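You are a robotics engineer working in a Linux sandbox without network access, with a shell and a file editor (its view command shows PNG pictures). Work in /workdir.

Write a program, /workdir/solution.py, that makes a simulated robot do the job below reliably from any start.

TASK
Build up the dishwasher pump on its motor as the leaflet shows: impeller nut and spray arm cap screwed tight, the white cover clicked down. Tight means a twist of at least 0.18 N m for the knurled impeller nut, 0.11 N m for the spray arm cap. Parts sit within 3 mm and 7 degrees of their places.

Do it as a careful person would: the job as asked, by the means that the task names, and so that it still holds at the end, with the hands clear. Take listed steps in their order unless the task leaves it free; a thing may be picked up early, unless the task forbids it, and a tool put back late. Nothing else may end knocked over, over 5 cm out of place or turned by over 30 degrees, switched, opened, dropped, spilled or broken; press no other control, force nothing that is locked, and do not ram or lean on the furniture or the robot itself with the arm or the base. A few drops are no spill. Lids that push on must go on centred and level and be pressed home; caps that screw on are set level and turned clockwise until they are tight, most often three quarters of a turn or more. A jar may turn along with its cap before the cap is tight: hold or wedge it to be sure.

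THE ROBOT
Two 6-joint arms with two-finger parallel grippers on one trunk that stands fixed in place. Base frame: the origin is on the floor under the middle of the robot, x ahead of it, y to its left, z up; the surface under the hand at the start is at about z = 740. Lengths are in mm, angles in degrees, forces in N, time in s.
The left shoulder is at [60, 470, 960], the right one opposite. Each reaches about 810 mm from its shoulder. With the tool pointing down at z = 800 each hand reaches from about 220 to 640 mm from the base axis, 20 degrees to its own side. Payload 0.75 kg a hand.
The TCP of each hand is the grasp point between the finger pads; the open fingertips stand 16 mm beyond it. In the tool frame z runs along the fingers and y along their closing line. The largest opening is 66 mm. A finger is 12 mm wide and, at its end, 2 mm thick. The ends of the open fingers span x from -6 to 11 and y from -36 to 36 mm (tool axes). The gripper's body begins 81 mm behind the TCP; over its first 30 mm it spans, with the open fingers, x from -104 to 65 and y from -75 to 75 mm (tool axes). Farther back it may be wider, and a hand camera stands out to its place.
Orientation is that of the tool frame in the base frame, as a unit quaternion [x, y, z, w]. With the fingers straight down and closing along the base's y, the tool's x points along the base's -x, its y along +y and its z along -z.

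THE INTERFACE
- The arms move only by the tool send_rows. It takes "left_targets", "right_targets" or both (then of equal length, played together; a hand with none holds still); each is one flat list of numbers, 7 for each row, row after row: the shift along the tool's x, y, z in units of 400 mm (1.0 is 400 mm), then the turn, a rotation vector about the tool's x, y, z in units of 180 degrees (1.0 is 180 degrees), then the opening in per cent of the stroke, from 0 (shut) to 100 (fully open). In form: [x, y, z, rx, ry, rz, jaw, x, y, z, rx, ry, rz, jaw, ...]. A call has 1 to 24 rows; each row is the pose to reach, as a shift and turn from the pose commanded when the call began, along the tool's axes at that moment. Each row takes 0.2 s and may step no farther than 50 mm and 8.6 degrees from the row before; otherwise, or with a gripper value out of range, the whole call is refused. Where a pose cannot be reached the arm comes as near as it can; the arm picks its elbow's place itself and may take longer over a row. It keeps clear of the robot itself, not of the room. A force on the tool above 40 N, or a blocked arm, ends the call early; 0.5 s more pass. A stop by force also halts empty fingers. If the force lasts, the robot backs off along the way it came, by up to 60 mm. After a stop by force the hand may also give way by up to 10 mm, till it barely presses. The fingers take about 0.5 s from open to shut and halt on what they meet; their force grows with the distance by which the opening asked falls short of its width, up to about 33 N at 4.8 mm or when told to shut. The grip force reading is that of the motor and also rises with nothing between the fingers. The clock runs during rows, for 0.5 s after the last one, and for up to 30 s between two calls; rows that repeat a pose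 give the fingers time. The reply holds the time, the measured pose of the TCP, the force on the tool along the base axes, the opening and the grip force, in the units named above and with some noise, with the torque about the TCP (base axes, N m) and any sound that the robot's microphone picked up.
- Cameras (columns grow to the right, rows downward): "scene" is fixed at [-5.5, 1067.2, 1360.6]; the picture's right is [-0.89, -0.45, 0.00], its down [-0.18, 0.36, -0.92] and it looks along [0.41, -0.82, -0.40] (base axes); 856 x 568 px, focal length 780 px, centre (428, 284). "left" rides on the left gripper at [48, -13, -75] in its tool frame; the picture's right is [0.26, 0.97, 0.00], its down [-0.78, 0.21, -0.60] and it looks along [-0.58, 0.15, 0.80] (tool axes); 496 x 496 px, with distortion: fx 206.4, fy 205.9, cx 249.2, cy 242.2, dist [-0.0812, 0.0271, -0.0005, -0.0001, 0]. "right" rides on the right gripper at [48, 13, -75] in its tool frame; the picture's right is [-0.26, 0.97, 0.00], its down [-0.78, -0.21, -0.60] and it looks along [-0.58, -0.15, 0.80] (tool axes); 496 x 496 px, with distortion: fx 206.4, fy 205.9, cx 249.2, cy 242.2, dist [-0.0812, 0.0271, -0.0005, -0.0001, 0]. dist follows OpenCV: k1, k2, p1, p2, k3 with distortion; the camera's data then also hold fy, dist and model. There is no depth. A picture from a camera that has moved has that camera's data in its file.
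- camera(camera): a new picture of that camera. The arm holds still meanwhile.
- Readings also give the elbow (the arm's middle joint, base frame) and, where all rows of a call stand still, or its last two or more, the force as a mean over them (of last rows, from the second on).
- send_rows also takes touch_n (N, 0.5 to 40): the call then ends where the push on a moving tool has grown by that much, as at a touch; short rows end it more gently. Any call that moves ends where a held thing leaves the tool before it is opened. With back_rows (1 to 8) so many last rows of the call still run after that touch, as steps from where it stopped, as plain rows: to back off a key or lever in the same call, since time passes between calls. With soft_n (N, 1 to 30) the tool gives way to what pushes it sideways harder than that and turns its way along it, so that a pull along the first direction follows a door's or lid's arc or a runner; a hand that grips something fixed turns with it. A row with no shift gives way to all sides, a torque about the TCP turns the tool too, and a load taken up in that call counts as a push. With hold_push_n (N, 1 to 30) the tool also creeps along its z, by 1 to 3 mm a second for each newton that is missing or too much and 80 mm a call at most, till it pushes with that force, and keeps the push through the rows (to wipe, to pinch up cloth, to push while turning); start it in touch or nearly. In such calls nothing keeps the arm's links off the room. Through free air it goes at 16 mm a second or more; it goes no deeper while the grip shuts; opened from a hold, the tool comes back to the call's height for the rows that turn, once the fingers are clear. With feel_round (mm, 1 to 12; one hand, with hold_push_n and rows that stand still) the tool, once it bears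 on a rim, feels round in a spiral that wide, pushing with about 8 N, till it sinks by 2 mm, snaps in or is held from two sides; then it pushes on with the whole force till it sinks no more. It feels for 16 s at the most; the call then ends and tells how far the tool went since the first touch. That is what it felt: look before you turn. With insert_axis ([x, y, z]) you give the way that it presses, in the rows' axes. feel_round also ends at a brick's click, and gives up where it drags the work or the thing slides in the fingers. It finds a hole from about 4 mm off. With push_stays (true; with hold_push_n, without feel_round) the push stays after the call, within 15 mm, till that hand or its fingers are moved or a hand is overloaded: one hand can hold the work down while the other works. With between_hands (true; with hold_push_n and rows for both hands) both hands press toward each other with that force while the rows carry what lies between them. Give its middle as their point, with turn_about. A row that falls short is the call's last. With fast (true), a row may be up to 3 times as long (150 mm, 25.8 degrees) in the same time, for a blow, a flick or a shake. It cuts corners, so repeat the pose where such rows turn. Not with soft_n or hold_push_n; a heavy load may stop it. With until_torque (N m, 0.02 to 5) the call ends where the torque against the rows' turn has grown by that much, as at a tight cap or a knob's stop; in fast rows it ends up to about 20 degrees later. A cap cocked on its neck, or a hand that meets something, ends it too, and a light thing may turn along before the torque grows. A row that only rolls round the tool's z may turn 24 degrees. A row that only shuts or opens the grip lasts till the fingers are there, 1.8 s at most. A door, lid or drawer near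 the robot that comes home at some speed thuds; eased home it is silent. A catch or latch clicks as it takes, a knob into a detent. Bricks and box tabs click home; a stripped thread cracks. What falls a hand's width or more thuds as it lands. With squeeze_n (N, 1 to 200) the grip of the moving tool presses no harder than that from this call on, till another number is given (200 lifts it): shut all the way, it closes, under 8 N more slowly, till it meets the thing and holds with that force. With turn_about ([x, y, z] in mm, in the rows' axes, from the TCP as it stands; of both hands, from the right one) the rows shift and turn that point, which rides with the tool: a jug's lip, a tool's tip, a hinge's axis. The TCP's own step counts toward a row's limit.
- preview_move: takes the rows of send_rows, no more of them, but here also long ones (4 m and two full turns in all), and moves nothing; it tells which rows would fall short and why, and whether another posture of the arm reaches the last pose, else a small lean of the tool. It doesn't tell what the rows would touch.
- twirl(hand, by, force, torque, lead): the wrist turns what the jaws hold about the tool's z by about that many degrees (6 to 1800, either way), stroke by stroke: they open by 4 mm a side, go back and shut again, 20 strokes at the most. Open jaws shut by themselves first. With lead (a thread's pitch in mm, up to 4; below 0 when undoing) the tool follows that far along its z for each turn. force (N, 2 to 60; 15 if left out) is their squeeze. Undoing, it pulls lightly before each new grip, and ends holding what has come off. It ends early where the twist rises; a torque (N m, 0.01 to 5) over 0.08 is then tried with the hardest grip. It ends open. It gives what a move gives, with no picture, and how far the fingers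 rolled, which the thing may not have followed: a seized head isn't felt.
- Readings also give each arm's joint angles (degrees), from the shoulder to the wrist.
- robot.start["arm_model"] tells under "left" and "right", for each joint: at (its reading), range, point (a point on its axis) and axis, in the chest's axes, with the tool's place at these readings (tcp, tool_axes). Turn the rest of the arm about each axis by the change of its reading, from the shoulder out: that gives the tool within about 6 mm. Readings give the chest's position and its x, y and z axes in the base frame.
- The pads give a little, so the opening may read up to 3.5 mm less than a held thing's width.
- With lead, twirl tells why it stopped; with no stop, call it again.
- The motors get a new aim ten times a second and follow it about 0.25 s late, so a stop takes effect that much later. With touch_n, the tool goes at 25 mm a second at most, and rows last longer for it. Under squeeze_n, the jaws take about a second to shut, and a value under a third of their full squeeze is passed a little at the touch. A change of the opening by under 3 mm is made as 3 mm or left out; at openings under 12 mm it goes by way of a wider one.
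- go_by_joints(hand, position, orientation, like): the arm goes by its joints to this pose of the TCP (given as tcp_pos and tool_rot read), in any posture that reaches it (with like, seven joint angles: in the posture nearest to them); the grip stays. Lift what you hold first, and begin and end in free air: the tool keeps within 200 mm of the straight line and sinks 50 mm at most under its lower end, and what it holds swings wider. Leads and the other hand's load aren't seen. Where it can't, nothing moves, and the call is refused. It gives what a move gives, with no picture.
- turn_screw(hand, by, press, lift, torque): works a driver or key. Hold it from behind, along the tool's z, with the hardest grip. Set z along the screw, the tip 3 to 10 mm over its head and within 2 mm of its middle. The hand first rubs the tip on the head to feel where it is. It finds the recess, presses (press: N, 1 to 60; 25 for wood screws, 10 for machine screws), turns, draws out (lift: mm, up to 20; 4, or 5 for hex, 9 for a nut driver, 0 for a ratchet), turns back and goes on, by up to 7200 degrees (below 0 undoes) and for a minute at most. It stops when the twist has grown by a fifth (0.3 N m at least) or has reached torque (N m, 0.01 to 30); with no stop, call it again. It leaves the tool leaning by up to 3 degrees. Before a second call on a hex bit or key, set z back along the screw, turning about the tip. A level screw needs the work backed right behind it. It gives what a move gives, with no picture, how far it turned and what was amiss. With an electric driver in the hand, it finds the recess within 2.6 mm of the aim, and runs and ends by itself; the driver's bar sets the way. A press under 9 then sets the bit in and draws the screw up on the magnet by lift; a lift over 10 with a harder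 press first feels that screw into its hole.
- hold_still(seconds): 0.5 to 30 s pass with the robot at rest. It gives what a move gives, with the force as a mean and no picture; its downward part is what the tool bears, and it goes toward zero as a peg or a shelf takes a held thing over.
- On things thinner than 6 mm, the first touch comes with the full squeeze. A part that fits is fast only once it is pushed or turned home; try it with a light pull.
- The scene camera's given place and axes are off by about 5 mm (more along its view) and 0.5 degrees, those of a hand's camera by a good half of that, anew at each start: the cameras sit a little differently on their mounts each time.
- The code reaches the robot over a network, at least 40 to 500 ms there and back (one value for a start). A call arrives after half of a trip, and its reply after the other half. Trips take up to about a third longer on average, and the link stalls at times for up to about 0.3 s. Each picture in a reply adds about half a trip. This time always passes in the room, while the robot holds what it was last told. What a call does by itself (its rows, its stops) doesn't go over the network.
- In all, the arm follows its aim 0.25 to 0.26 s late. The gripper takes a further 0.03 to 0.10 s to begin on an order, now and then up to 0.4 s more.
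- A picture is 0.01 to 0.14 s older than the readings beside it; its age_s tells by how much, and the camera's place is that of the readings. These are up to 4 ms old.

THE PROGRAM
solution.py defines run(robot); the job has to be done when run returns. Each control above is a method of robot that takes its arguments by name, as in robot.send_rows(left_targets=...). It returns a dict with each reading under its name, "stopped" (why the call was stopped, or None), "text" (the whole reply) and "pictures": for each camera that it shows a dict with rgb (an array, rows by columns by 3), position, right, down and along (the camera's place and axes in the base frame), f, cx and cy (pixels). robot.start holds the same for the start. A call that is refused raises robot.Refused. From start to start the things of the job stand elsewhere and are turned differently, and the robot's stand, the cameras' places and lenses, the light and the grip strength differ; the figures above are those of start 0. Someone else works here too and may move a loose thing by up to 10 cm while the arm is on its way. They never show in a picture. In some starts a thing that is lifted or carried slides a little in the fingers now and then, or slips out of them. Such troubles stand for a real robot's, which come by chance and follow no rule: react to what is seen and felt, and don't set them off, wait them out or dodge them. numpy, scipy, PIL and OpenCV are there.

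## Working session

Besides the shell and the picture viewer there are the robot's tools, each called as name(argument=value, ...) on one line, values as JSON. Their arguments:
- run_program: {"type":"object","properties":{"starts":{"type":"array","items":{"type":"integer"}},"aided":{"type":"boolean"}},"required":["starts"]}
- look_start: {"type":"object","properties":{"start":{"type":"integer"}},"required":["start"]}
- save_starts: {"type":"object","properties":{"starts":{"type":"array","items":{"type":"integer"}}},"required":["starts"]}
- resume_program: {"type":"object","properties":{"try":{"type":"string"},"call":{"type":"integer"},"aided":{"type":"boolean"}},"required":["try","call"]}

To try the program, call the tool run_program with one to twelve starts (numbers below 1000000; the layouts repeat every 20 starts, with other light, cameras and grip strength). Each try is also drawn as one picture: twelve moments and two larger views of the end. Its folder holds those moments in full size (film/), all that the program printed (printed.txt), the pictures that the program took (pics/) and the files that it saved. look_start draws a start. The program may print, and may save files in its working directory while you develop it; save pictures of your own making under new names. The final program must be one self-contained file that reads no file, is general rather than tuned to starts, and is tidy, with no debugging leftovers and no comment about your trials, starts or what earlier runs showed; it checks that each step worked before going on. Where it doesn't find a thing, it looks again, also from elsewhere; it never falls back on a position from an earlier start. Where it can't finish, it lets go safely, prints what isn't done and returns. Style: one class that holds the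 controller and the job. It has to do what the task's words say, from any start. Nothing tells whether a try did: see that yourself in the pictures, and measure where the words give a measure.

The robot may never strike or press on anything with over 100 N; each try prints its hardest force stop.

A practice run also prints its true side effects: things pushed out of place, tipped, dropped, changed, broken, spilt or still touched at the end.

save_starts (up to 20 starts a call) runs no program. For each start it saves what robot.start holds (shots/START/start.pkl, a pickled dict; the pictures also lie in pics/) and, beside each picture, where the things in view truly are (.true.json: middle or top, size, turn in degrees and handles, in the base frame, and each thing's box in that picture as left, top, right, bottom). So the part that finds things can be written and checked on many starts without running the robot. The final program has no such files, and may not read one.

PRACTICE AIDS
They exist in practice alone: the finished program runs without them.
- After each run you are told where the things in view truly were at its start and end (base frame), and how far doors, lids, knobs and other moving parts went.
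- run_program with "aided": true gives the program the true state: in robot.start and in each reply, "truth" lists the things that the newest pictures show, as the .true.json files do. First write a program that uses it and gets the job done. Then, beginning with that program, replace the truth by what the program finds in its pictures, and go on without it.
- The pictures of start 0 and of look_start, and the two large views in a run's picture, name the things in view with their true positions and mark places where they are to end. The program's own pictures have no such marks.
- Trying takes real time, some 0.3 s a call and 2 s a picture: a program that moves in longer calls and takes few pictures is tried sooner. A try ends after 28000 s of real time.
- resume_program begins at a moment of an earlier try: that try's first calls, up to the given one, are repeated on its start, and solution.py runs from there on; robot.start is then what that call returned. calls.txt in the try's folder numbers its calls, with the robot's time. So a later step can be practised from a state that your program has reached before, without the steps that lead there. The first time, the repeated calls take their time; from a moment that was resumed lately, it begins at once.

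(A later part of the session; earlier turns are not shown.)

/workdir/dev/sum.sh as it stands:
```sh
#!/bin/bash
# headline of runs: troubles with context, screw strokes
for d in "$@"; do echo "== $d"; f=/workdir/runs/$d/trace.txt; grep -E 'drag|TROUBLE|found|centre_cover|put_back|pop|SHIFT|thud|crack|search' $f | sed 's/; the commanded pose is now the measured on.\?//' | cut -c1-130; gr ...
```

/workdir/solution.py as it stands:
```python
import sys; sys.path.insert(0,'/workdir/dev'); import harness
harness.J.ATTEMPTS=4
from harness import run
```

```bash
cd /workdir && cat src/e_job.py
```

```text
    # ------------------------------------------------------------------ gripping

    @staticmethod
    def grip_pose(foot, tip_height, heading, lean, aside=0):
        """Tool pose with an upright thing between the pads, and the fingertips this high over its foot."""
        axes = pointing(heading, lean)
        rise = tip_height + 3.8 * np.cos(np.radians(lean)) + 5 * np.sin(np.radians(lean))
        return foot + rise * UP - axes @ [3, aside, 13], axes

    def close_on(self, hand, name, tip_height, width, heading, lean, squeeze, aside=0):
        """Comes down over a thing, keeping an eye on it, and shuts the fingers."""
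        def pose(above):
            return self.grip_pose(self.foot(name), tip_height + above, heading, lean, aside)

        clear = top_of(name) - tip_height
        self.travel(hand, *pose(clear + 45))
        self.check(self.picture(hand), name, 4)
        self.set_jaws(hand, width + 20)
        self.move(hand, *pose(clear + 8), step=25)
        self.check(self.picture(hand), name, 1)
        self.move(hand, *pose(5), step=12)
        self.settle(hand, *pose(0))
        self.set_jaws(hand, 0, squeeze_n=squeeze)
        if not max(width - 5, 1.2) < self.gap(hand) < width + 2.5:
            raise Trouble(f'the fingers did not close on the {name}', name)

    def clearance(self, name, place, axes, gap):
        """Least distance from the hand at this pose to anything but the thing named."""
        finger = np.vstack([np.linspace(FINGER_HULLS[0][:4], FINGER_HULLS[0][4:], 6).reshape(-1, 3), FINGER_HULLS[1]])
        finger = finger + [0, gap / 2, 0]
        points = place + np.vstack([finger, finger * [1, -1, 1], BODY]) @ axes.T
        posts = [(self.foot(other), outer, top) for other in self.support if other != name
                 for _, outer, _, top in SHAPES[other].tubes]
        if 'spray arm' in self.support and name != 'spray arm':
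            along = turn([0, 0, self.blade])[:, 0]
            posts += [(self.foot('spray arm') + out * along, 17, 16) for out in range(-140, 141, 14)]
        return min(np.hypot(np.maximum(np.hypot(*(points - foot)[:, :2].T) - radius, 0),
                            np.maximum(points[:, 2] - foot[2] - top, 0)).min() for foot, radius, top in posts)

    def plan_grip(self, name, aside, attempt):
        """Heading and lean for taking a part: clear of the others, and within reach at the motor too."""
        part, hand, foot = PARTS[name], PARTS[name].hand, self.foot(name)
        over_motor = np.r_[self.foot('motor')[:2], self.stack_top() + part.grip + 28]
        lean_there = max(8, least_lean(hand, over_motor, self.working_heading(name)))

        def lean(heading):
            return max(lean_there, least_lean(hand, foot + (part.grip + 50) * UP, heading))

        def merit(heading):
            room = min(self.clearance(name, *self.grip_pose(foot, part.grip + above, heading, lean(heading), aside),
                                      part.width + 20) for above in (0, 30, 60))
            return min(room, 10) - abs(heading - wished) / 30 - (lean(heading) - lean_there) / 5

        wished = bearing(hand, foot) + (0, 0, 45, -45)[attempt % 4]
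        heading = self.blade if name == 'spray arm' else max(bearing(hand, foot) + np.arange(-90, 91, 15), key=merit)
        return heading, lean(heading)

    def pick(self, name, attempt):
        part, hand = PARTS[name], PARTS[name].hand
        aside = SHAPES[name].face[0] if name == 'filter' else 0
        if name == 'spray arm':
            place = self.foot(name) + 150 * UP
            self.travel(hand, place, pointing(self.blade, least_lean(hand, place, self.blade)))
            view = self.picture(hand)
            self.check(view, name, 4)
            self.find_blades([view])
        heading, lean = self.plan_grip(name, aside, attempt)
        self.close_on(hand, name, part.grip, part.width, heading, lean, part.squeeze, aside)
        origin, frame = self.tool(hand)
        level = turn([0, 0, heading])
        offset = (self.foot(name) - origin) @ frame
        offset[1] = aside
        if self.support[name] == 'table':
            self.spots[name] = self.foot(name)
        self.support[name], self.attitude[name] = hand, frame.T @ level
        self.forget(name, [*(frame @ offset @ level), 0, 0], [.8, .6, .8, .5, 1])
        self.move(hand, origin + 35 * UP, frame, step=20, touching=True)
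        view = self.picture(hand)
        self.measure(view, [name])
        self.check_hold(view, name)

    def still_held(self, name):
        return self.gap(self.support[name]) > max(PARTS[name].width - 5.5, 1)

    def check_hold(self, view, name):
        if not self.still_held(name):
            raise Trouble(f'the {name} slipped out', name)
        if self.follow(view, name) < SEEN:
            raise Trouble(f'the {name} sits askew in the fingers', name)

    def watch(self, name, slack):
        """Measures how a part sits in the fingers, and the motor, which may be so many mm off."""
        view = self.picture(self.support[name])
        self.check_hold(view, name)
        self.check(view, 'motor', slack)

    def working_heading(self, name):
        return BLADE_HEADING if name == 'spray arm' else bearing(PARTS[name].hand, self.foot('motor'))

    def carrying_pose(self, name, foot, axes=None):
        """Tool pose at which a held part has its foot at this place and, given no axes, stands upright."""
        hand = self.support[name]
        (origin, frame), (place, own) = self.tool(hand), self.pose(name)
        offset = (place - origin) @ frame
        if axes is None:
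            axis = own[:, 2] @ frame
            ahead = unit(np.cross([0, 1, 0], axis))
            level = turn([0, 0, self.working_heading(name)])
            for lean in range(7):
                axes = level @ turn([0, -lean, 0]) @ np.array([ahead, np.cross(axis, ahead), axis])
                if stretch(hand, foot - axes @ offset, axes) <= REACH + 8:
                    break
            else:
                raise Trouble(f'the {name} cannot be brought there as it sits in the fingers', name)
        return foot - axes @ offset, axes

    def let_go(self, hand, spread=10):
        """Opens the fingers a little and lifts them clear."""
        self.set_jaws(hand, self.gap(hand) + spread + 3)
        place, axes = self.tool(hand)
        self.move(hand, place + 8 * UP, axes, touching=True)
        self.move(hand, place + 20 * UP, axes)
        self.rise(hand)

    def put_back(self, name):
        """Sets a held part down where it lay."""
        part, hand, spot = PARTS[name], PARTS[name].hand, self.spots[name]
        heading = self.blade if name == 'spray arm' else bearing(hand, spot)
        axes = turn([0, 0, heading]) @ self.attitude[name].T
        self.travel(hand, *self.carrying_pose(name, spot + 30 * UP, axes))
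        for height in range(20, -3, -3):
            place, _ = self.carrying_pose(name, spot + height * UP, axes)
            place[2] = max(place[2], spot[2] + part.grip + 14)
            self.move(hand, place, axes, touching=True)
            if self.tool(hand)[0][2] > place[2] + 4:
                break
        self.lay(name, spot, 5)
        self.let_go(hand)

    # ------------------------------------------------------------------ the motor

    def stack_top(self):
        return max(self.foot(name)[2] + top_of(name) for name in ['motor'] + self.on_motor())

    def best_stand(self):
        """Where between the trays both hands get at the motor best, one of them upright."""
        here = self.foot('motor')
        left, right = ([spot[1] for name, spot in self.spots.items() if PARTS[name].hand == hand] for hand in HANDS)
        if len(left) < 3 or len(right) < 3:
            return here
        front = sorted(spot[0] for spot in self.spots.values())[1] - 25
        lane = np.arange(max(right) + 140, min(left) - 122, 6)

        def cost(place):
            near, far = sorted(stretch(hand, place + 190 * UP, pointing(0, 0)) for hand in HANDS)
            way = np.linalg.norm(place - here)
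            return max(near, 560) + max(far, 590) / 3 + (way > 0) * (8 + .05 * way)

        return min([here] + [np.array([x, y, TABLE]) for x in np.arange(front, here[0], 10) for y in lane], key=cost)

    def drag(self, hand, way):
        """Slides what a hand grips along the table; the soft arm has to be aimed well ahead of it."""
        aim, axes = self.tool(hand)
        end, ahead = aim + way, unit(way)
        for _ in range(60):
            place = self.tool(hand)[0]
            rest = (end - place) * [1, 1, 0]
            if rest @ ahead < 3 or np.linalg.norm(aim - place) > 60 or self.gap(hand) < 5:
                break
            aim = aim + np.clip(rest - ahead * max(rest @ ahead - 8, 0), -8, 8)
            self.move(hand, aim, axes, touching=True)

    def bring_motor(self):
        """Slides the motor, held low on its shaft, to where the hands can work on it."""
        height = max([64] + [PARTS[name].seat + top_of(name) + 3 for name in self.on_motor()])
        if height > 100 or np.linalg.norm(self.foot('motor') - self.stand) < 20:
            return
        goal = self.best_stand()
        for _ in range(4):
            here = self.foot('motor')
            if np.linalg.norm(goal - here) < 12:
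                self.stand = here
                return
            hand = self.nearest_hand(here)
            self.take_turn(hand)
            self.close_on(hand, 'motor', height, 10, bearing(hand, here), least_lean(hand, here + 135 * UP), 200)
            here, start = self.foot('motor'), self.tool(hand)[0]
            self.drag(hand, goal - here)
            self.lay('motor', here + self.tool(hand)[0] - start, 3)
            self.let_go(hand, 20)
            self.set_jaws(hand, STROKE)
            self.check(self.picture(hand), 'motor', 3)
        raise Trouble('the motor does not come along', 'motor')

    # ------------------------------------------------------------------ fitting

    def place_for(self, name, height):
        return np.r_[self.foot(PARTS[name].onto)[:2], TABLE + height]

    def lower(self, name, height, axes=None):
        """Moves a held part over its place, with its foot this high.  Gives what it then misses by."""
        self.move(self.support[name], *self.carrying_pose(name, self.place_for(name, height), axes),
                  step=15, touching=axes is not None)
        self.watch(name, .3)
        return self.foot(name) - self.place_for(name, height)

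    def sink(self, name, height, axes):
        """Lowers a held part to this height.  Gives whether it gets there, rather than catching."""
        extra = 0
        for _ in range(3):
            miss = self.lower(name, height - extra, axes)[2] - extra
            if miss < 2.2 or self.reply[self.support[name] + '_contact_force'][2] > 4:
                break
            extra += 2
        return miss < 2.2

    def insert(self, name):
        """Carries the held part to the motor and down over the shaft or tower."""
        part, hand = PARTS[name], PARTS[name].hand
        top = self.stack_top() - TABLE
        self.travel(hand, *self.carrying_pose(name, self.place_for(name, top + 20)))
        self.watch(name, 4)
        if part.mouth < top - 10:
            self.lower(name, top + 5)
        heights = sorted({max(part.mouth - depth, part.let_go) for depth in (2, 7, 16, 99)}, reverse=True)
        for _ in range(4):
            self.lower(name, part.mouth + 9)
            for _ in range(3):
                if np.hypot(*self.lower(name, part.mouth + 3)[:2]) < 1:
                    break
            axes = self.carrying_pose(name, self.place_for(name, part.mouth))[1]
            if all(self.sink(name, height, axes) for height in heights):
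                return
        raise Trouble(f'the {name} does not go on', name)

    def check_seat(self, hand, name, height):
        """Makes sure that a part sits this high on the motor."""
        self.set_on_motor(name, height)
        self.set_jaws(hand, STROKE)
        view = self.picture(hand)
        self.check(view, 'motor', 1.5)
        there, best = self.fit_of(view, name), self.follow(view, name)
        miss = np.linalg.norm(self.foot(name) - self.foot('motor') - height * UP)
        if best < SEEN or (miss > 3 and there < .6 * best):
            raise Trouble(f'the {name} is not on its seat', name)
        if miss > 2:
            self.set_on_motor(name, height)

    def unsettle_cover(self, lift):
        """Allows that the loose cover has shifted, with all that is on it."""
        riders = [name for name in self.on_motor() if 'cover' in (name, PARTS[name].onto)]
        for way, spread in enumerate((1.5, 1.5, lift)):
            slots = [self.slot[name][way] for name in riders]
            self.cov[np.ix_(slots, slots)] += spread ** 2

    def centre_cover(self, hand):
        """Shifts the loose cover onto the motor's axis, by its tower or the uppermost part on that."""
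        name = self.on_motor()[-1]
        for other in self.done[list(PARTS).index('filter'):]:
            self.set_on_motor(other, PARTS[other].seat)
        self.loosen('filter', [1, 1, 0, 0, 0])
        self.unsettle_cover(.5)
        for side, slack in ((-60, 4), (60, 1), (0, 0)):
            axes = pointing(bearing(hand, self.foot('motor')) + side, 0)
            self.travel(hand, np.r_[self.foot('motor')[:2], self.safe_height(hand)] + 70 * axes[:, 0], axes)
            self.check(self.picture(hand), 'motor', slack)
        self.close_on(hand, name, PARTS[name].grip, PARTS[name].width, self.blade, 0, 200)
        place, axes = self.tool(hand)
        for _ in range(6):
            self.move(hand, place + 6 * UP, axes, touching=True)
            self.unsettle_cover(2)
            self.check(self.picture(hand), 'motor', 0)
            offset = (self.foot('cover') - self.foot('motor')) * [1, 1, 0]
            if np.linalg.norm(offset) < .7:
                break
            place = place - .8 * offset
        self.move(hand, np.r_[self.tool(hand)[0][:2], place[2] - 1], axes, touching=True)
        self.let_go(hand)

    def press_cover(self, hand):
        """Pushes on the cover with a fingertip on each side of its tower, giving way to side forces."""
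        place, axes = self.grip_pose(self.foot('cover'), 62, self.blade, 0)
        self.travel(hand, place, axes, step=25)
        for _ in range(22):
            force = np.array(self.reply[hand + '_contact_force'])
            if self.clicked or force[2] > 35:
                break
            place = place + np.r_[.15 * force[:2] * (force[2] > 8), -3]
            self.move(hand, place, axes, touching=True)
        self.relax(hand)
        self.rise(hand)

    def click_down(self):
        """Presses the cover till it snaps, which it does only when it is centred."""
        hand = self.nearest_hand(self.foot('motor'))
        self.take_turn(hand)
        self.travel(hand, *self.grip_pose(self.foot('cover'), 135, self.blade, 0))
        view = self.picture(hand)
        self.check(view, 'motor', 4)
        if 'spray arm' in self.done:
            self.find_blades([view])
        for attempt in range(4):
            if attempt:
                self.centre_cover(hand)
            self.press_cover(hand)
            if self.clicked:
                self.unsettle_cover(1)
                return self.set_on_motor('cover', PARTS['cover'].seat)
        raise Trouble('the cover does not click')

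    def stroke(self, hand, name, firm):
        """Grips a threaded part and turns it.  Gives whether its twist ended the stroke.

        A firm stroke is short and slow, and after its stop it gives the part a few degrees more.
        """
        squeezes, twist = THREADS[name][firm]
        for squeeze in squeezes:
            self.set_jaws(hand, 0, squeeze_n=squeeze)
        if abs(self.gap(hand) - PARTS[name].width + 1) > 4:
            raise Trouble(f'the fingers did not close on the {name}', name)
        place, axes = self.tool(hand)
        self.move(hand, place - 2.5 * UP, axes, touching=True)
        stopped = self.send(hand, np.arange(1, 25) * (2 if firm else 12), until_torque=twist)
        if stopped and 'torque grew' not in stopped:
            raise Trouble(stopped, name)
        if stopped and firm:
            self.relax(hand)
            self.send(hand, np.arange(1, 5) * 1.5, until_torque=1.3 * twist)
        self.set_jaws(hand, PARTS[name].width + 18)
        return bool(stopped)

    def screw(self, name):
        """Runs a part down its thread, then turns it till two firm strokes in a row end on its twist."""
        part, hand = PARTS[name], self.nearest_hand(self.foot('motor'))
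        arm, heading = self.arms[hand], bearing(hand, self.foot('motor'))

        def pose(above, roll):
            return np.r_[self.foot(name)[:2], TABLE + part.seat + part.grip + 19.5 + above], pointing(heading + roll, 0)

        self.take_turn(hand)
        self.travel(hand, *pose(45, 0))
        self.check(self.picture(hand), 'motor', 4)
        self.set_jaws(hand, part.width + 18)
        self.move(hand, *pose(8, 0), step=20)
        firm, stops = False, 0
        for _ in range(20):
            self.drive(hand, np.r_[arm.joints[:5], -140])
            self.doubt(name, 1.5)
            self.check(self.picture(hand), 'motor', 1)
            self.settle(hand, *pose(0, 140))
            stopped = self.stroke(hand, name, firm)
            stops = stops + 1 if stopped and firm else 0
            if stops == 2 or part.onto == 'cover' and not self.clicked:
                break
            firm = stopped
        self.rise(hand)
        self.drive(hand, np.r_[arm.joints[:5], 0])
        if part.onto == 'cover' and not self.clicked:
            raise Trouble('the cover came loose')
        if stops < 2:
            raise Trouble(f'the {name} does not get tight', name)
        self.check_seat(hand, name, part.seat)

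    def fit(self, name, attempt):
        """Does what is left to do to get a part in place."""
        part, hand = PARTS[name], PARTS[name].hand
        for thing in ('motor', name):
            if thing not in self.support:
                self.search(thing)
        self.bring_motor()
        if self.support[name] != 'motor' or self.foot(name)[2] > TABLE + (part.let_go if name in THREADS else part.seat) + 3:
            self.take_turn(hand)
            self.pick(name, attempt)
            self.insert(name)
            if name == 'spray arm':
                self.blade = BLADE_HEADING
            height = part.let_go if name in THREADS else part.seat
            self.set_on_motor(name, height)
            self.let_go(hand)
            self.check_seat(hand, name, height)
        if 'cover' in self.on_motor() and not self.clicked:
            self.click_down()
        if name in THREADS:
            self.screw(name)

    # ------------------------------------------------------------------ the job

    def free_hands(self):
        """Puts down what a hand holds, opens the fingers and lifts them clear."""
        for hand in HANDS:
            name = self.held(hand)
            if name:
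                self.relax(hand)
                if self.still_held(name):
                    self.put_back(name)
                else:
                    self.lay(name, self.foot(name), 50)
            if self.arms[hand].jaw == 0:
                self.let_go(hand)
            self.rise(hand)

    def recover(self, trouble):
        """Gets back to free hands, with every thing at a known place."""
        held = [self.held(hand) for hand in HANDS]
        self.free_hands()
        for name in ('motor', *PARTS):
            if name in (trouble.lost, *held) or (name == 'motor' and name not in self.support):
                self.search(name)

    def complete(self, name):
        """Fits a part, starting over whenever a step goes wrong."""
        trouble = None
        for attempt in range(ATTEMPTS):
            try:
                if trouble:
                    self.recover(trouble)
                self.fit(name, attempt)
                return self.done.append(name)
            except Trouble as new:
                print(f'{name}: {new}')
                trouble = new
        raise Trouble(f'the {name} could not be fitted')

    def run(self):
        try:
            self.survey()
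            for name in PARTS:
                self.complete(name)
        except Trouble as trouble:
            print(f'Giving up: {trouble}')
        try:
            self.free_hands()
            for hand in HANDS:
                self.station(hand, *PARK)
        except Trouble as trouble:
            print(f'The hands are not parked: {trouble}')
        left = [name for name in PARTS if name not in self.done]
        print('Not done: ' + ', '.join(left) if left else 'The pump is built up.')


def run(robot):
    PumpBuilder(robot).run()
```

```bash
cd /workdir && cp solution.py dev/stub.py && cat > dev/mk.sh <<'E'
#!/bin/bash
# mk.sh final|stub : writes solution.py
cd /workdir
if [ "$1" = final ]; then cat src/*.py > solution.py; else cp dev/stub.py solution.py; fi
python3 -m py_compile solution.py && wc -l solution.py
E
chmod +x dev/mk.sh && dev/mk.sh final; python3 -m pyflakes solution.py 2>&1 | head; grep -n -B3 -A3 '^    # ---' solution.py | head -60
```

```text
1376 solution.py
python3.13: No module named pyflakes
260-            self.arms[hand] = Record(given_mount=mount, mount=mount, jaw=100., last_view=None,
261-                                     trim=np.zeros((2, 6)), joints=self.joints(hand, place, axes))
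262-
263:    # ------------------------------------------------------------------ kinematics
264-
265-    @staticmethod
266-    def chain(hand, joints):
--
314-        axes = base @ axes
315-        return place + axes @ error[14:17], axes @ turn(error[11:14])
316-
317:    # ------------------------------------------------------------------ belief
318-
319-    def forget(self, key, value, spread):
320-        """Starts a block of the belief afresh."""
--
363-        self.support[name] = 'motor'
364-        self.forget(name, [0, 0, height, 0, 0], [.5, .5, .5, .3, .3])
365-
366:    # ------------------------------------------------------------------ pictures
367-
368-    def view_of(self, hand, picture):
369-        """Prepares a hand camera's picture; its camera data are the arm's newest reading."""
--
480-        for view in views:
481-            view.clear = self.clear_of_fingers(view)
482-
483:    # ------------------------------------------------------------------ measuring
484-
485-    def outline(self, view, name):
486-        """The edge points of a thing that the camera should see, in the thing's frame."""
--
637-                self.state, self.cov = kept
638-        return fit
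639-
640:    # ------------------------------------------------------------------ finding
641-
642-    def colour_fits(self, view, name):
643-        """Whether the picture has a thing's colour where the thing is believed to be."""
--
737-
738-        self.blade = max(bearing(views[0].hand, hub) + np.arange(-90, 90, .5), key=fit)
739-
740:    # ------------------------------------------------------------------ moving
741-
742-    def call(self, control, **arguments):
743-        """Runs one control of the robot and takes in its readings.  Gives the reason for a stop."""
--
854-        if np.linalg.norm(self.tool(other)[0] - np.multiply(PARK[:3], [1, SIDE[other], 1])) > 60:
855-            self.station(other, *PARK)
856-
857:    # ------------------------------------------------------------------ looking
858-
859-    def picture(self, hand):
860-        reply = self.robot.camera(camera=hand)
--
1071-        self.lay(name, spot, 5)
1072-        self.let_go(hand)
1073-
1074:    # ------------------------------------------------------------------ the motor
```

run_program(starts=[69])

```text
start 69: the program ran to its end; ended at 1168 s after 944 calls; force stops 0; side effects: none; picture: runs/051_start69/film.png
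truly, at the start (base frame, mm): dishwasher pump motor middle [505.0, -94.0, 801.0], turned 87.0 degrees; shaft seal middle [365.0, 66.0, 748.0], turned -90.0 degrees; green drain impeller middle [391.0, 155.0, 758.0], turned -71.0 degrees; pump plate middle [381.0, 270.0, 750.0], turned 31.0 degrees; brass washer middle [435.0, 65.0, 748.0], turned -90.0 degrees; blue wash impeller middle [520.0, 95.0, 754.0], turned -90.0 degrees; mesh filter middle [552.0, 259.0, 766.0], turned 40.0 degrees; red bearing ring middle [435.0, -293.0, 748.0], turned -88.0 degrees; red bearing ring middle [408.0, -404.0, 748.0], turned 163.0 degrees; spray arm middle [471.0, -477.0, 753.0], turned 2.0 degrees; knurled impeller nut middle [600.0, 94.0, 750.0], turned -90.0 degrees; pump cover middle [547.0, -330.0, 795.0], turned -88.0 degrees; spray arm cap middle [357.0, -335.0, 757.0], turned -88.0 degrees; wide pump tray middle [481.0, 180.0, 746.0], turned -90.0 degrees; spray arm tray middle [468.0, -392.0, 746.0], turned -88.0 degrees
truly, at the end (base frame, mm): dishwasher pump motor middle [340.0, -55.0, 801.0], turned 37.0 degrees; pump plate middle [340.0, -54.0, 816.0], turned 2.0 degrees; blue wash impeller middle [341.0, -55.0, 842.0], turned -112.0 degrees; mesh filter middle [340.0, -56.0, 809.0], turned 6.0 degrees; red bearing ring middle [340.0, -55.0, 902.0], turned -133.0 degrees; red bearing ring middle [340.0, -55.0, 876.0], turned 131.0 degrees; spray arm middle [340.0, -55.0, 889.0], turned -60.0 degrees; knurled impeller nut middle [340.0, -55.0, 858.0], turned -148.0 degrees; pump cover middle [340.0, -55.0, 865.0], turned -123.0 degrees; spray arm cap middle [340.0, -55.0, 920.0], turned -129.0 degrees; spray arm tray middle [468.0, -392.0, 746.0], turned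 -88.0 degrees; wide pump tray middle [481.0, 180.0, 746.0], turned -90.0 degrees; nylon bearing ring middle [605.0, 555.0, 744.0], turned -90.0 degrees; swivel spout middle [700.0, 455.0, 792.0], turned -90.0 degrees; nylon bearing ring middle [605.0, 630.0, 744.0], turned -90.0 degrees
cap: the cover came loose
cap: stopped in row 3 (right hand): the held thing left the tool; the commanded pose is now the measured one
The pump is built up.
```

View /workdir/runs/051_start69/film.png

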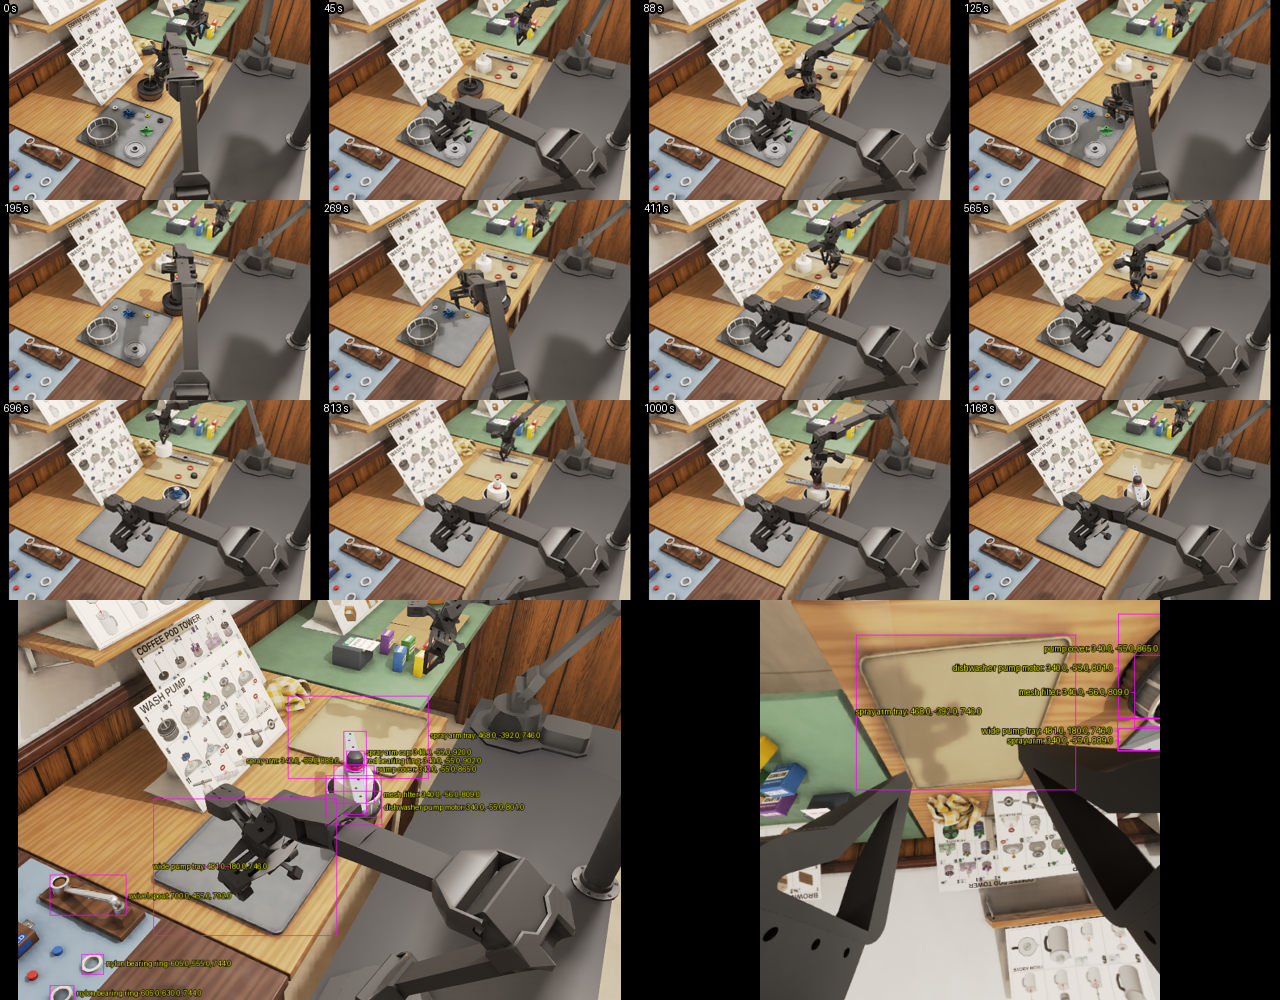

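```bash
cd /workdir && ls runs/051_start69 && grep -n -iE 'stop|heard|left the' runs/051_start69/calls.txt | cut -c1-220 | tail -30; tail -5 runs/051_start69/calls.txt | cut -c1-300; cat runs/051_start69/printed.txt
```

```text
calls.txt
film
film.png
pics
printed.txt
solution.py
940 1162.1 s go_by_joints
941 1163.7 s go_by_joints
942 1165.1 s go_by_joints
943 1166.4 s go_by_joints
944 1167.9 s go_by_joints
cap: the cover came loose
cap: stopped in row 3 (right hand): the held thing left the tool; the commanded pose is now the measured one
The pump is built up.
```

```bash
cd /workdir && cp solution.py dev/solution_v1.py && dev/mk.sh stub && cat solution.py
```

```text
3 solution.py
import sys; sys.path.insert(0,'/workdir/dev'); import harness
harness.J.ATTEMPTS=4
from harness import run
```

run_program(starts=[62,63,65,66], aided=true)

```text
start 62: the program ran to its end; ended at 896 s after 908 calls; force stops 0; side effects: none; picture: runs/052_start62/film.png
truly, at the start (base frame, mm): dishwasher pump motor middle [407.0, -7.0, 801.0], turned 171.0 degrees; shaft seal middle [282.0, 160.0, 748.0], turned -95.0 degrees; green drain impeller middle [295.0, 248.0, 758.0], turned -60.0 degrees; pump plate middle [304.0, 367.0, 750.0], turned -155.0 degrees; brass washer middle [352.0, 154.0, 748.0], turned -95.0 degrees; blue wash impeller middle [439.0, 175.0, 754.0], turned -95.0 degrees; mesh filter middle [484.0, 322.0, 766.0], turned -95.0 degrees; red bearing ring middle [381.0, -192.0, 748.0], turned -87.0 degrees; red bearing ring middle [414.0, -306.0, 748.0], turned 17.0 degrees; spray arm middle [422.0, -374.0, 753.0], turned 3.0 degrees; knurled impeller nut middle [519.0, 168.0, 750.0], turned -95.0 degrees; pump cover middle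 [493.0, -225.0, 795.0], turned -87.0 degrees; spray arm cap middle [304.0, -236.0, 757.0], turned -87.0 degrees; spray arm tray middle [417.0, -290.0, 746.0], turned -87.0 degrees; wide pump tray middle [408.0, 264.0, 746.0], turned -95.0 degrees; pump leaflet middle [706.0, 45.0, 873.0], turned -90.0 degrees
truly, at the end (base frame, mm): dishwasher pump motor middle [342.0, -14.0, 801.0], turned 150.0 degrees; pump plate middle [342.0, -14.0, 816.0], turned 167.0 degrees; blue wash impeller middle [342.0, -14.0, 842.0], turned -118.0 degrees; mesh filter middle [343.0, -15.0, 809.0], turned -139.0 degrees; red bearing ring middle [342.0, -15.0, 902.0], turned -69.0 degrees; red bearing ring middle [342.0, -14.0, 876.0], turned 16.0 degrees; spray arm middle [342.0, -14.0, 889.0], turned 15.0 degrees; knurled impeller nut middle [342.0, -14.0, 858.0], turned -155.0 degrees; pump cover middle [342.0, -14.0, 865.0], turned -61.0 degrees; spray arm cap middle [342.0, -14.0, 920.0], turned -88.0 degrees; spray arm tray middle [417.0, -290.0, 746.0], turned -87.0 degrees; wide pump tray middle [408.0, 264.0, 746.0], turned -95.0 degrees; ginger tin middle [385.0, -735.0, 778.0], turned -95.0 degrees; nutmeg tin middle [465.0, -735.0, 778.0], turned -84.0 degrees; swivel spout middle [650.0, 555.0, 792.0], turned -90.0 degrees; nylon bearing ring middle [555.0, 655.0, 744.0], turned -90.0 degrees
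631 lower ring: the lower ring is not where it was
The pump is built up.
calls 909 clock 895.8 cpu 35

start 63: the program ran to its end; ended at 965 s after 906 calls; force stops 0; side effects: none; picture: runs/052_start63/film.png
truly, at the start (base frame, mm): dishwasher pump motor middle [474.0, 49.0, 801.0], turned 25.0 degrees; shaft seal middle [310.0, 207.0, 748.0], turned -90.0 degrees; green drain impeller middle [308.0, 295.0, 758.0], turned -109.0 degrees; pump plate middle [340.0, 411.0, 750.0], turned 39.0 degrees; brass washer middle [380.0, 207.0, 748.0], turned -90.0 degrees; blue wash impeller middle [465.0, 237.0, 754.0], turned -90.0 degrees; mesh filter middle [495.0, 387.0, 766.0], turned -90.0 degrees; red bearing ring middle [395.0, -127.0, 748.0], turned -90.0 degrees; red bearing ring middle [421.0, -409.0, 744.0], turned 161.0 degrees; spray arm middle [425.0, -312.0, 753.0], turned 0.0 degrees; knurled impeller nut middle [545.0, 237.0, 750.0], turned -90.0 degrees; pump cover middle [505.0, -167.0, 795.0], turned -90.0 degrees; spray arm cap middle [315.0, -167.0, 757.0], turned -90.0 degrees; spray arm tray middle [425.0, -227.0, 746.0], turned -90.0 degrees; wide pump tray middle [425.0, 322.0, 746.0], turned -90.0 degrees; pump leaflet middle [720.0, 48.0, 873.0], turned -90.0 degrees
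truly, at the end (base frame, mm): dishwasher pump motor middle [293.0, 118.0, 801.0], turned 73.0 degrees; mesh filter middle [293.0, 117.0, 809.0], turned -131.0 degrees; red bearing ring middle [293.0, 118.0, 876.0], turned -65.0 degrees; red bearing ring middle [418.0, -426.0, 744.0], turned -174.0 degrees; spray arm middle [293.0, 118.0, 889.0], turned 25.0 degrees; knurled impeller nut middle [293.0, 118.0, 858.0], turned -135.0 degrees; pump cover middle [293.0, 118.0, 865.0], turned -55.0 degrees; spray arm cap middle [281.0, -126.0, 757.0], turned -84.0 degrees; wide pump tray middle [422.0, 334.0, 746.0], turned -93.0 degrees; spray arm tray middle [409.0, -245.0, 746.0], turned -81.0 degrees; ginger tin middle [385.0, -685.0, 778.0], turned -95.0 degrees; nutmeg tin middle [465.0, -685.0, 778.0], turned -84.0 degrees; moving label middle [605.0, -665.0, 815.0], turned -90.0 degrees; swivel spout middle [650.0, 605.0, 792.0], turned -90.0 degrees
110 seal: stopped (left hand): the held thing left the tool; the commanded pose is now the measured one
137 seal: stopped (left hand): the held thing left the tool; the commanded pose is now the measured one
395 nut: stopped (left hand): the held thing left the tool; the commanded pose is now the measured one
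780 upper ring: the fingers did not close on the upper ring
819 upper ring: stopped (right hand): the arm was blocked (hand on something outside); the commanded pose is now the measured one
862 upper ring: the fingers did not close on the upper ring
893 upper ring: the fingers did not close on the upper ring
Giving up: the upper ring could not be fitted
Not done: upper ring, cap
calls 907 clock 965.0 cpu 34

start 65: the program ran to its end; ended at 1141 s after 968 calls; force stops 0; side effects: none; picture: runs/052_start65/film.png
truly, at the start (base frame, mm): dishwasher pump motor middle [461.0, -49.0, 801.0], turned 144.0 degrees; shaft seal middle [365.0, 116.0, 748.0], turned -90.0 degrees; green drain impeller middle [375.0, 196.0, 758.0], turned -90.0 degrees; pump plate middle [387.0, 334.0, 750.0], turned -164.0 degrees; brass washer middle [435.0, 116.0, 748.0], turned -90.0 degrees; blue wash impeller middle [520.0, 146.0, 754.0], turned -90.0 degrees; mesh filter middle [566.0, 304.0, 766.0], turned -58.0 degrees; red bearing ring middle [431.0, -248.0, 748.0], turned -91.0 degrees; red bearing ring middle [415.0, -373.0, 748.0], turned 89.0 degrees; spray arm middle [458.0, -433.0, 753.0], turned -1.0 degrees; knurled impeller nut middle [600.0, 147.0, 750.0], turned -90.0 degrees; pump cover middle [540.0, -289.0, 795.0], turned -91.0 degrees; spray arm cap middle [350.0, -287.0, 757.0], turned -91.0 degrees; wide pump tray middle [480.0, 231.0, 746.0], turned -90.0 degrees; spray arm tray middle [459.0, -349.0, 746.0], turned -91.0 degrees
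truly, at the end (base frame, mm): dishwasher pump motor middle [342.0, -17.0, 801.0], turned 118.0 degrees; pump plate middle [342.0, -17.0, 816.0], turned 163.0 degrees; blue wash impeller middle [342.0, -18.0, 842.0], turned -115.0 degrees; mesh filter middle [342.0, -18.0, 809.0], turned -97.0 degrees; red bearing ring middle [342.0, -17.0, 902.0], turned -64.0 degrees; red bearing ring middle [342.0, -17.0, 876.0], turned 102.0 degrees; spray arm middle [342.0, -17.0, 889.0], turned 15.0 degrees; knurled impeller nut middle [342.0, -17.0, 858.0], turned -151.0 degrees; pump cover middle [342.0, -17.0, 865.0], turned -51.0 degrees; spray arm cap middle [342.0, -17.0, 920.0], turned -86.0 degrees; spray arm tray middle [459.0, -349.0, 746.0], turned -91.0 degrees; wide pump tray middle [480.0, 231.0, 746.0], turned -90.0 degrees; nylon bearing ring middle [605.0, 605.0, 744.0], turned -90.0 degrees; ginger tin middle [435.0, -785.0, 778.0], turned -95.0 degrees
130 green impeller: the green impeller is not where it was
The pump is built up.
calls 969 clock 1141.3 cpu 37

start 66: the program ran to its end; ended at 1022 s after 942 calls; force stops 0; side effects: none; picture: runs/052_start66/film.png
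truly, at the start (base frame, mm): dishwasher pump motor middle [444.0, 47.0, 801.0], turned -112.0 degrees; shaft seal middle [318.0, 221.0, 748.0], turned -90.0 degrees; green drain impeller middle [351.0, 294.0, 758.0], turned 59.0 degrees; pump plate middle [325.0, 427.0, 750.0], turned 42.0 degrees; brass washer middle [388.0, 221.0, 748.0], turned -90.0 degrees; blue wash impeller middle [473.0, 251.0, 754.0], turned -90.0 degrees; mesh filter middle [497.0, 418.0, 766.0], turned -32.0 degrees; red bearing ring middle [376.0, -141.0, 748.0], turned -87.0 degrees; red bearing ring middle [368.0, -258.0, 748.0], turned -174.0 degrees; spray arm middle [415.0, -324.0, 753.0], turned 3.0 degrees; knurled impeller nut middle [553.0, 251.0, 750.0], turned -90.0 degrees; pump cover middle [488.0, -176.0, 795.0], turned -87.0 degrees; spray arm cap middle [298.0, -184.0, 757.0], turned -87.0 degrees; wide pump tray middle [433.0, 336.0, 746.0], turned -90.0 degrees; spray arm tray middle [411.0, -239.0, 746.0], turned -87.0 degrees
truly, at the end (base frame, mm): dishwasher pump motor middle [330.0, 14.0, 801.0], turned -86.0 degrees; pump plate middle [329.0, 14.0, 816.0], turned -13.0 degrees; mesh filter middle [330.0, 13.0, 809.0], turned -81.0 degrees; red bearing ring middle [330.0, 14.0, 902.0], turned -73.0 degrees; spray arm middle [330.0, 14.0, 889.0], turned 15.0 degrees; pump cover middle [330.0, 14.0, 865.0], turned -62.0 degrees; spray arm cap middle [330.0, 14.0, 920.0], turned -91.0 degrees; wide pump tray middle [433.0, 336.0, 746.0], turned -90.0 degrees; spray arm tray middle [411.0, -239.0, 746.0], turned -87.0 degrees; ginger tin middle [385.0, -685.0, 778.0], turned -95.0 degrees; nutmeg tin middle [465.0, -685.0, 778.0], turned -84.0 degrees;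 moving label middle [605.0, -665.0, 815.0], turned -90.0 degrees
375 nut: stopped (left hand): the held thing left the tool; the commanded pose is now the measured one
855 cap: stopped in row 22 (left hand): the held thing left the tool; the commanded pose is now the measured one
The pump is built up.
calls 943 clock 1022.2 cpu 37
```

```bash
cd /workdir && dev/sum.sh 052_start62 052_start63 052_start65 052_start66
```

```text
== 052_start62
[28] drag [406.2  -8.  740. ] -> [338.7 -16.7 740. ]
[348]   -0.4 0.7 122.0 t0.1 (0 1 120 t1) .70 m.79 g25.0 Fz1 ->121 SHIFT[-0.1 -0.1  0.5]0.59>0.70
[354]   -0.8 0.6 129.6 t0.2 (0 0 128 t1) .61 m.79 g25.0 Fz-1 ->132 SHIFT[-0.  -0.4 -1.2]0.46>0.61
[525]   -0.2 -2.9 139.5 t0.8 (0 -3 137 t1) .66 m.60 g2.7 Fz-0 SHIFT[ 0.8 -1.8 -3.9]0.26>0.67
[539]   -0.6 0.0 51.2 t0.2 (0 0 49 t1) .61 m.64 g2.7 Fz0 ->49 SHIFT[-0.7 -0.2  1. ]0.50>0.62
[541]   -0.5 -0.9 48.0 t0.2 (1 -1 46 t1) .61 m.60 g2.7 Fz2 ->47 SHIFT[-0.6  0.6  0.2]0.29>0.59
[543]   -0.8 -0.7 47.5 t0.9 (1 -1 46 t0) .60 m.62 g2.7 Fz-0 ->48 SHIFT[ 0.  -0.4  0.2]0.42>0.59
[631] TROUBLE the lower ring is not where it was
[635] search lower ring
[639] found -16.5 -312.5 6.5 t0.7 (-14 -313 4 t0)
[771]   -0.1 -0.3 167.7 t1.8 (0 0 165 t8) .55 m.73 g38.6 Fz3 ->169 SHIFT[-1.1 -0.9 -1. ]0.37>0.57
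287:-46 288:25 287:102 287:172 288:-115 287:-42 287:31 185:-154 8:-153 1:-154 7:-154 5:-155 287:7 287:76 288:167 256:-67 10:-77 5:-82 7:-88 0:-88 
== 052_start63
[28] drag [475.1  51.5 740. ] -> [334.3  23.8 740. ]
[101]   -0.7 -0.9 133.9 t0.5 (-2 0 135 t2) .50 m.78 g25.8 Fz-1 SHIFT[ 0.   0.2 -8.6]0.07>0.54
[110] TROUBLE stopped (left hand): the held thing left the tool
[115] search seal
[119]   -0.3 0.2 51.6 t8.3 (0 0 46 t0) .61 m.77 g66.1 Fz0 ->116 SHIFT[-0.3  0.3  2.6]0.42>0.60
[119] found -0.3 0.2 51.6 t8.3 (0 0 46 t0)
[137] TROUBLE stopped (left hand): the held thing left the tool
[143] search seal
[147] found 0.0 0.0 48.0 t0.0 (0 0 46 t0)
[374]   -0.2 0.4 120.9 t0.7 (0 0 119 t0) .71 m.81 g24.6 Fz7 ->116 SHIFT[-0.5  0.9  2. ]0.51>0.71
[386]   -1.2 1.4 122.6 t0.9 (0 0 119 t0) .63 m.82 g24.6 Fz-10 ->126 SHIFT[-0.4  0.2 -2.1]0.12>0.65
[390]   -1.0 1.1 122.2 t0.6 (0 0 119 t0) .65 m.82 g24.6 Fz-13 ->126 SHIFT[ 0.3 -0.4 -1.7]0.49>0.67
[395] TROUBLE stopped (left hand): the held thing left the tool
[400] search nut
[404] found 0.0 0.0 121.0 t0.0 (0 0 119 t0)
[570]   0.0 -0.3 50.2 t0.2 (0 -1 50 t0) .62 m.57 g2.3 Fz-0 ->49 SHIFT[-0.7  0.4  0.4]0.40>0.62
[780] TROUBLE the fingers did not close on the upper ring
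[788] search upper ring
[792] found 87.9 -432.7 5.1 t0.2 (90 -433 0 t0)
[819] TROUBLE stopped (right hand): the arm was blocked (hand on something outside)
[820] put_back upper ring
[840] search upper ring
[844] found 86.4 -433.1 3.9 t0.3 (126 -529 0 t0)
[862] TROUBLE the fingers did not close on the upper ring
[870] search upper ring
[875] found 86.2 -433.0 2.8 t0.2 (126 -529 0 t0)
[893] TROUBLE the fingers did not close on the upper ring
288:-60 287:17 287:90 287:166 287:-120 288:-44 287:31 175:-140 2:-142 1:-143 2:-143 1:-143 
== 052_start65
[28] drag [460.6 -48.3 740. ] -> [340.3 -17.9 740. ]
[130] TROUBLE the green impeller is not where it was
[132] search green impeller
[134] found 104.3 189.7 1.0 t0.5 (102 190 4 t0)
[535]   -0.9 -0.4 47.8 t0.2 (0 0 46 t0) .61 m.64 g1.8 Fz-1 ->48 SHIFT[-0.4  0.1  0.7]0.49>0.61
[576]   -1.5 0.4 142.2 t0.2 (-1 1 140 t0) .51 m.85 g25.0 Fz-2 SHIFT[-0.1  0.1 -0.5]0.40>0.51
[620] centre_cover right
[817]   1.5 -0.1 169.2 t6.8 (0 0 166 t8) .65 m.76 g39.0 Fz-0 ->169 SHIFT[-0.2 -0.4 -0.1]0.40>0.64
287:-45 288:28 287:104 288:176 287:-107 287:-35 287:43 190:-151 4:-151 2:-151 4:-151 3:-151 287:4 287:77 288:153 224:-74 3:-77 5:-82 4:-86 0:-86 
== 052_start66
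[28] drag [453.2  49.2 740. ] -> [339.8  21.2 740. ]
[249]   0.7 -0.4 111.9 t3.0 (1 0 107 t10) .55 m.74 g21.0 Fz5 ->107 SHIFT[-0.2  0.3  1.2]0.30>0.54
[252]   0.0 1.1 131.1 t6.3 (1 1 127 t7) .64 m.80 g20.8 Fz-0 ->132 SHIFT[-0.3  0.5 -0.6]0.46>0.64
[260]   0.4 -0.2 111.4 t6.6 (1 -1 108 t7) .67 m.71 g20.8 Fz10 ->107 SHIFT[-0.4  0.6  0.4]0.37>0.66
[263]   -0.0 0.6 132.0 t3.2 (1 0 130 t3) .67 m.67 g20.8 Fz-1 ->132 SHIFT[-0.2  0.3  0.2]0.54>0.68
[358]   -0.4 0.5 120.8 t0.6 (0 0 119 t0) .67 m.80 g24.6 Fz14 ->118 SHIFT[-0.7  1.2  0.2]0.19>0.66
[368]   -1.2 1.3 122.8 t1.1 (0 0 119 t0) .63 m.81 g25.2 Fz-13 ->132 SHIFT[-0.1 -0.3 -3.9]0.14>0.63
[370]   -0.8 0.9 121.9 t1.2 (0 0 119 t0) .67 m.82 g24.6 Fz-4 ->126 SHIFT[ 0.2 -0.4 -1.3]0.55>0.68
[374]   -0.9 1.1 122.6 t1.0 (0 0 119 t0) .59 m.78 g24.1 Fz-3 ->126 SHIFT[-1.7  2.3 -9.9]0.13>0.62
[375] TROUBLE stopped (left hand): the held thing left the tool
[380] search nut
[384] found 0.0 0.0 121.0 t0.0 (0 0 119 t0)
[855] TROUBLE stopped in row 22 (left hand): the held thing left the tool
[860] search cap
[873]   -0.3 -0.4 167.0 t0.3 (0 0 169 t0) .70 m.79 g65.9 Fz-2 SHIFT[-0.4 -0.4  0. ]0.53>0.70
[873] found -0.3 -0.4 167.0 t0.3 (0 0 169 t0)
287:-62 287:17 287:90 287:166 287:-126 287:-44 288:24 172:-149 8:-150 5:-151 9:-152 5:-152 288:-7 287:81 254:-157 287:-68 28:-76 16:-91 0:-91 2:-91 2:-91 
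```

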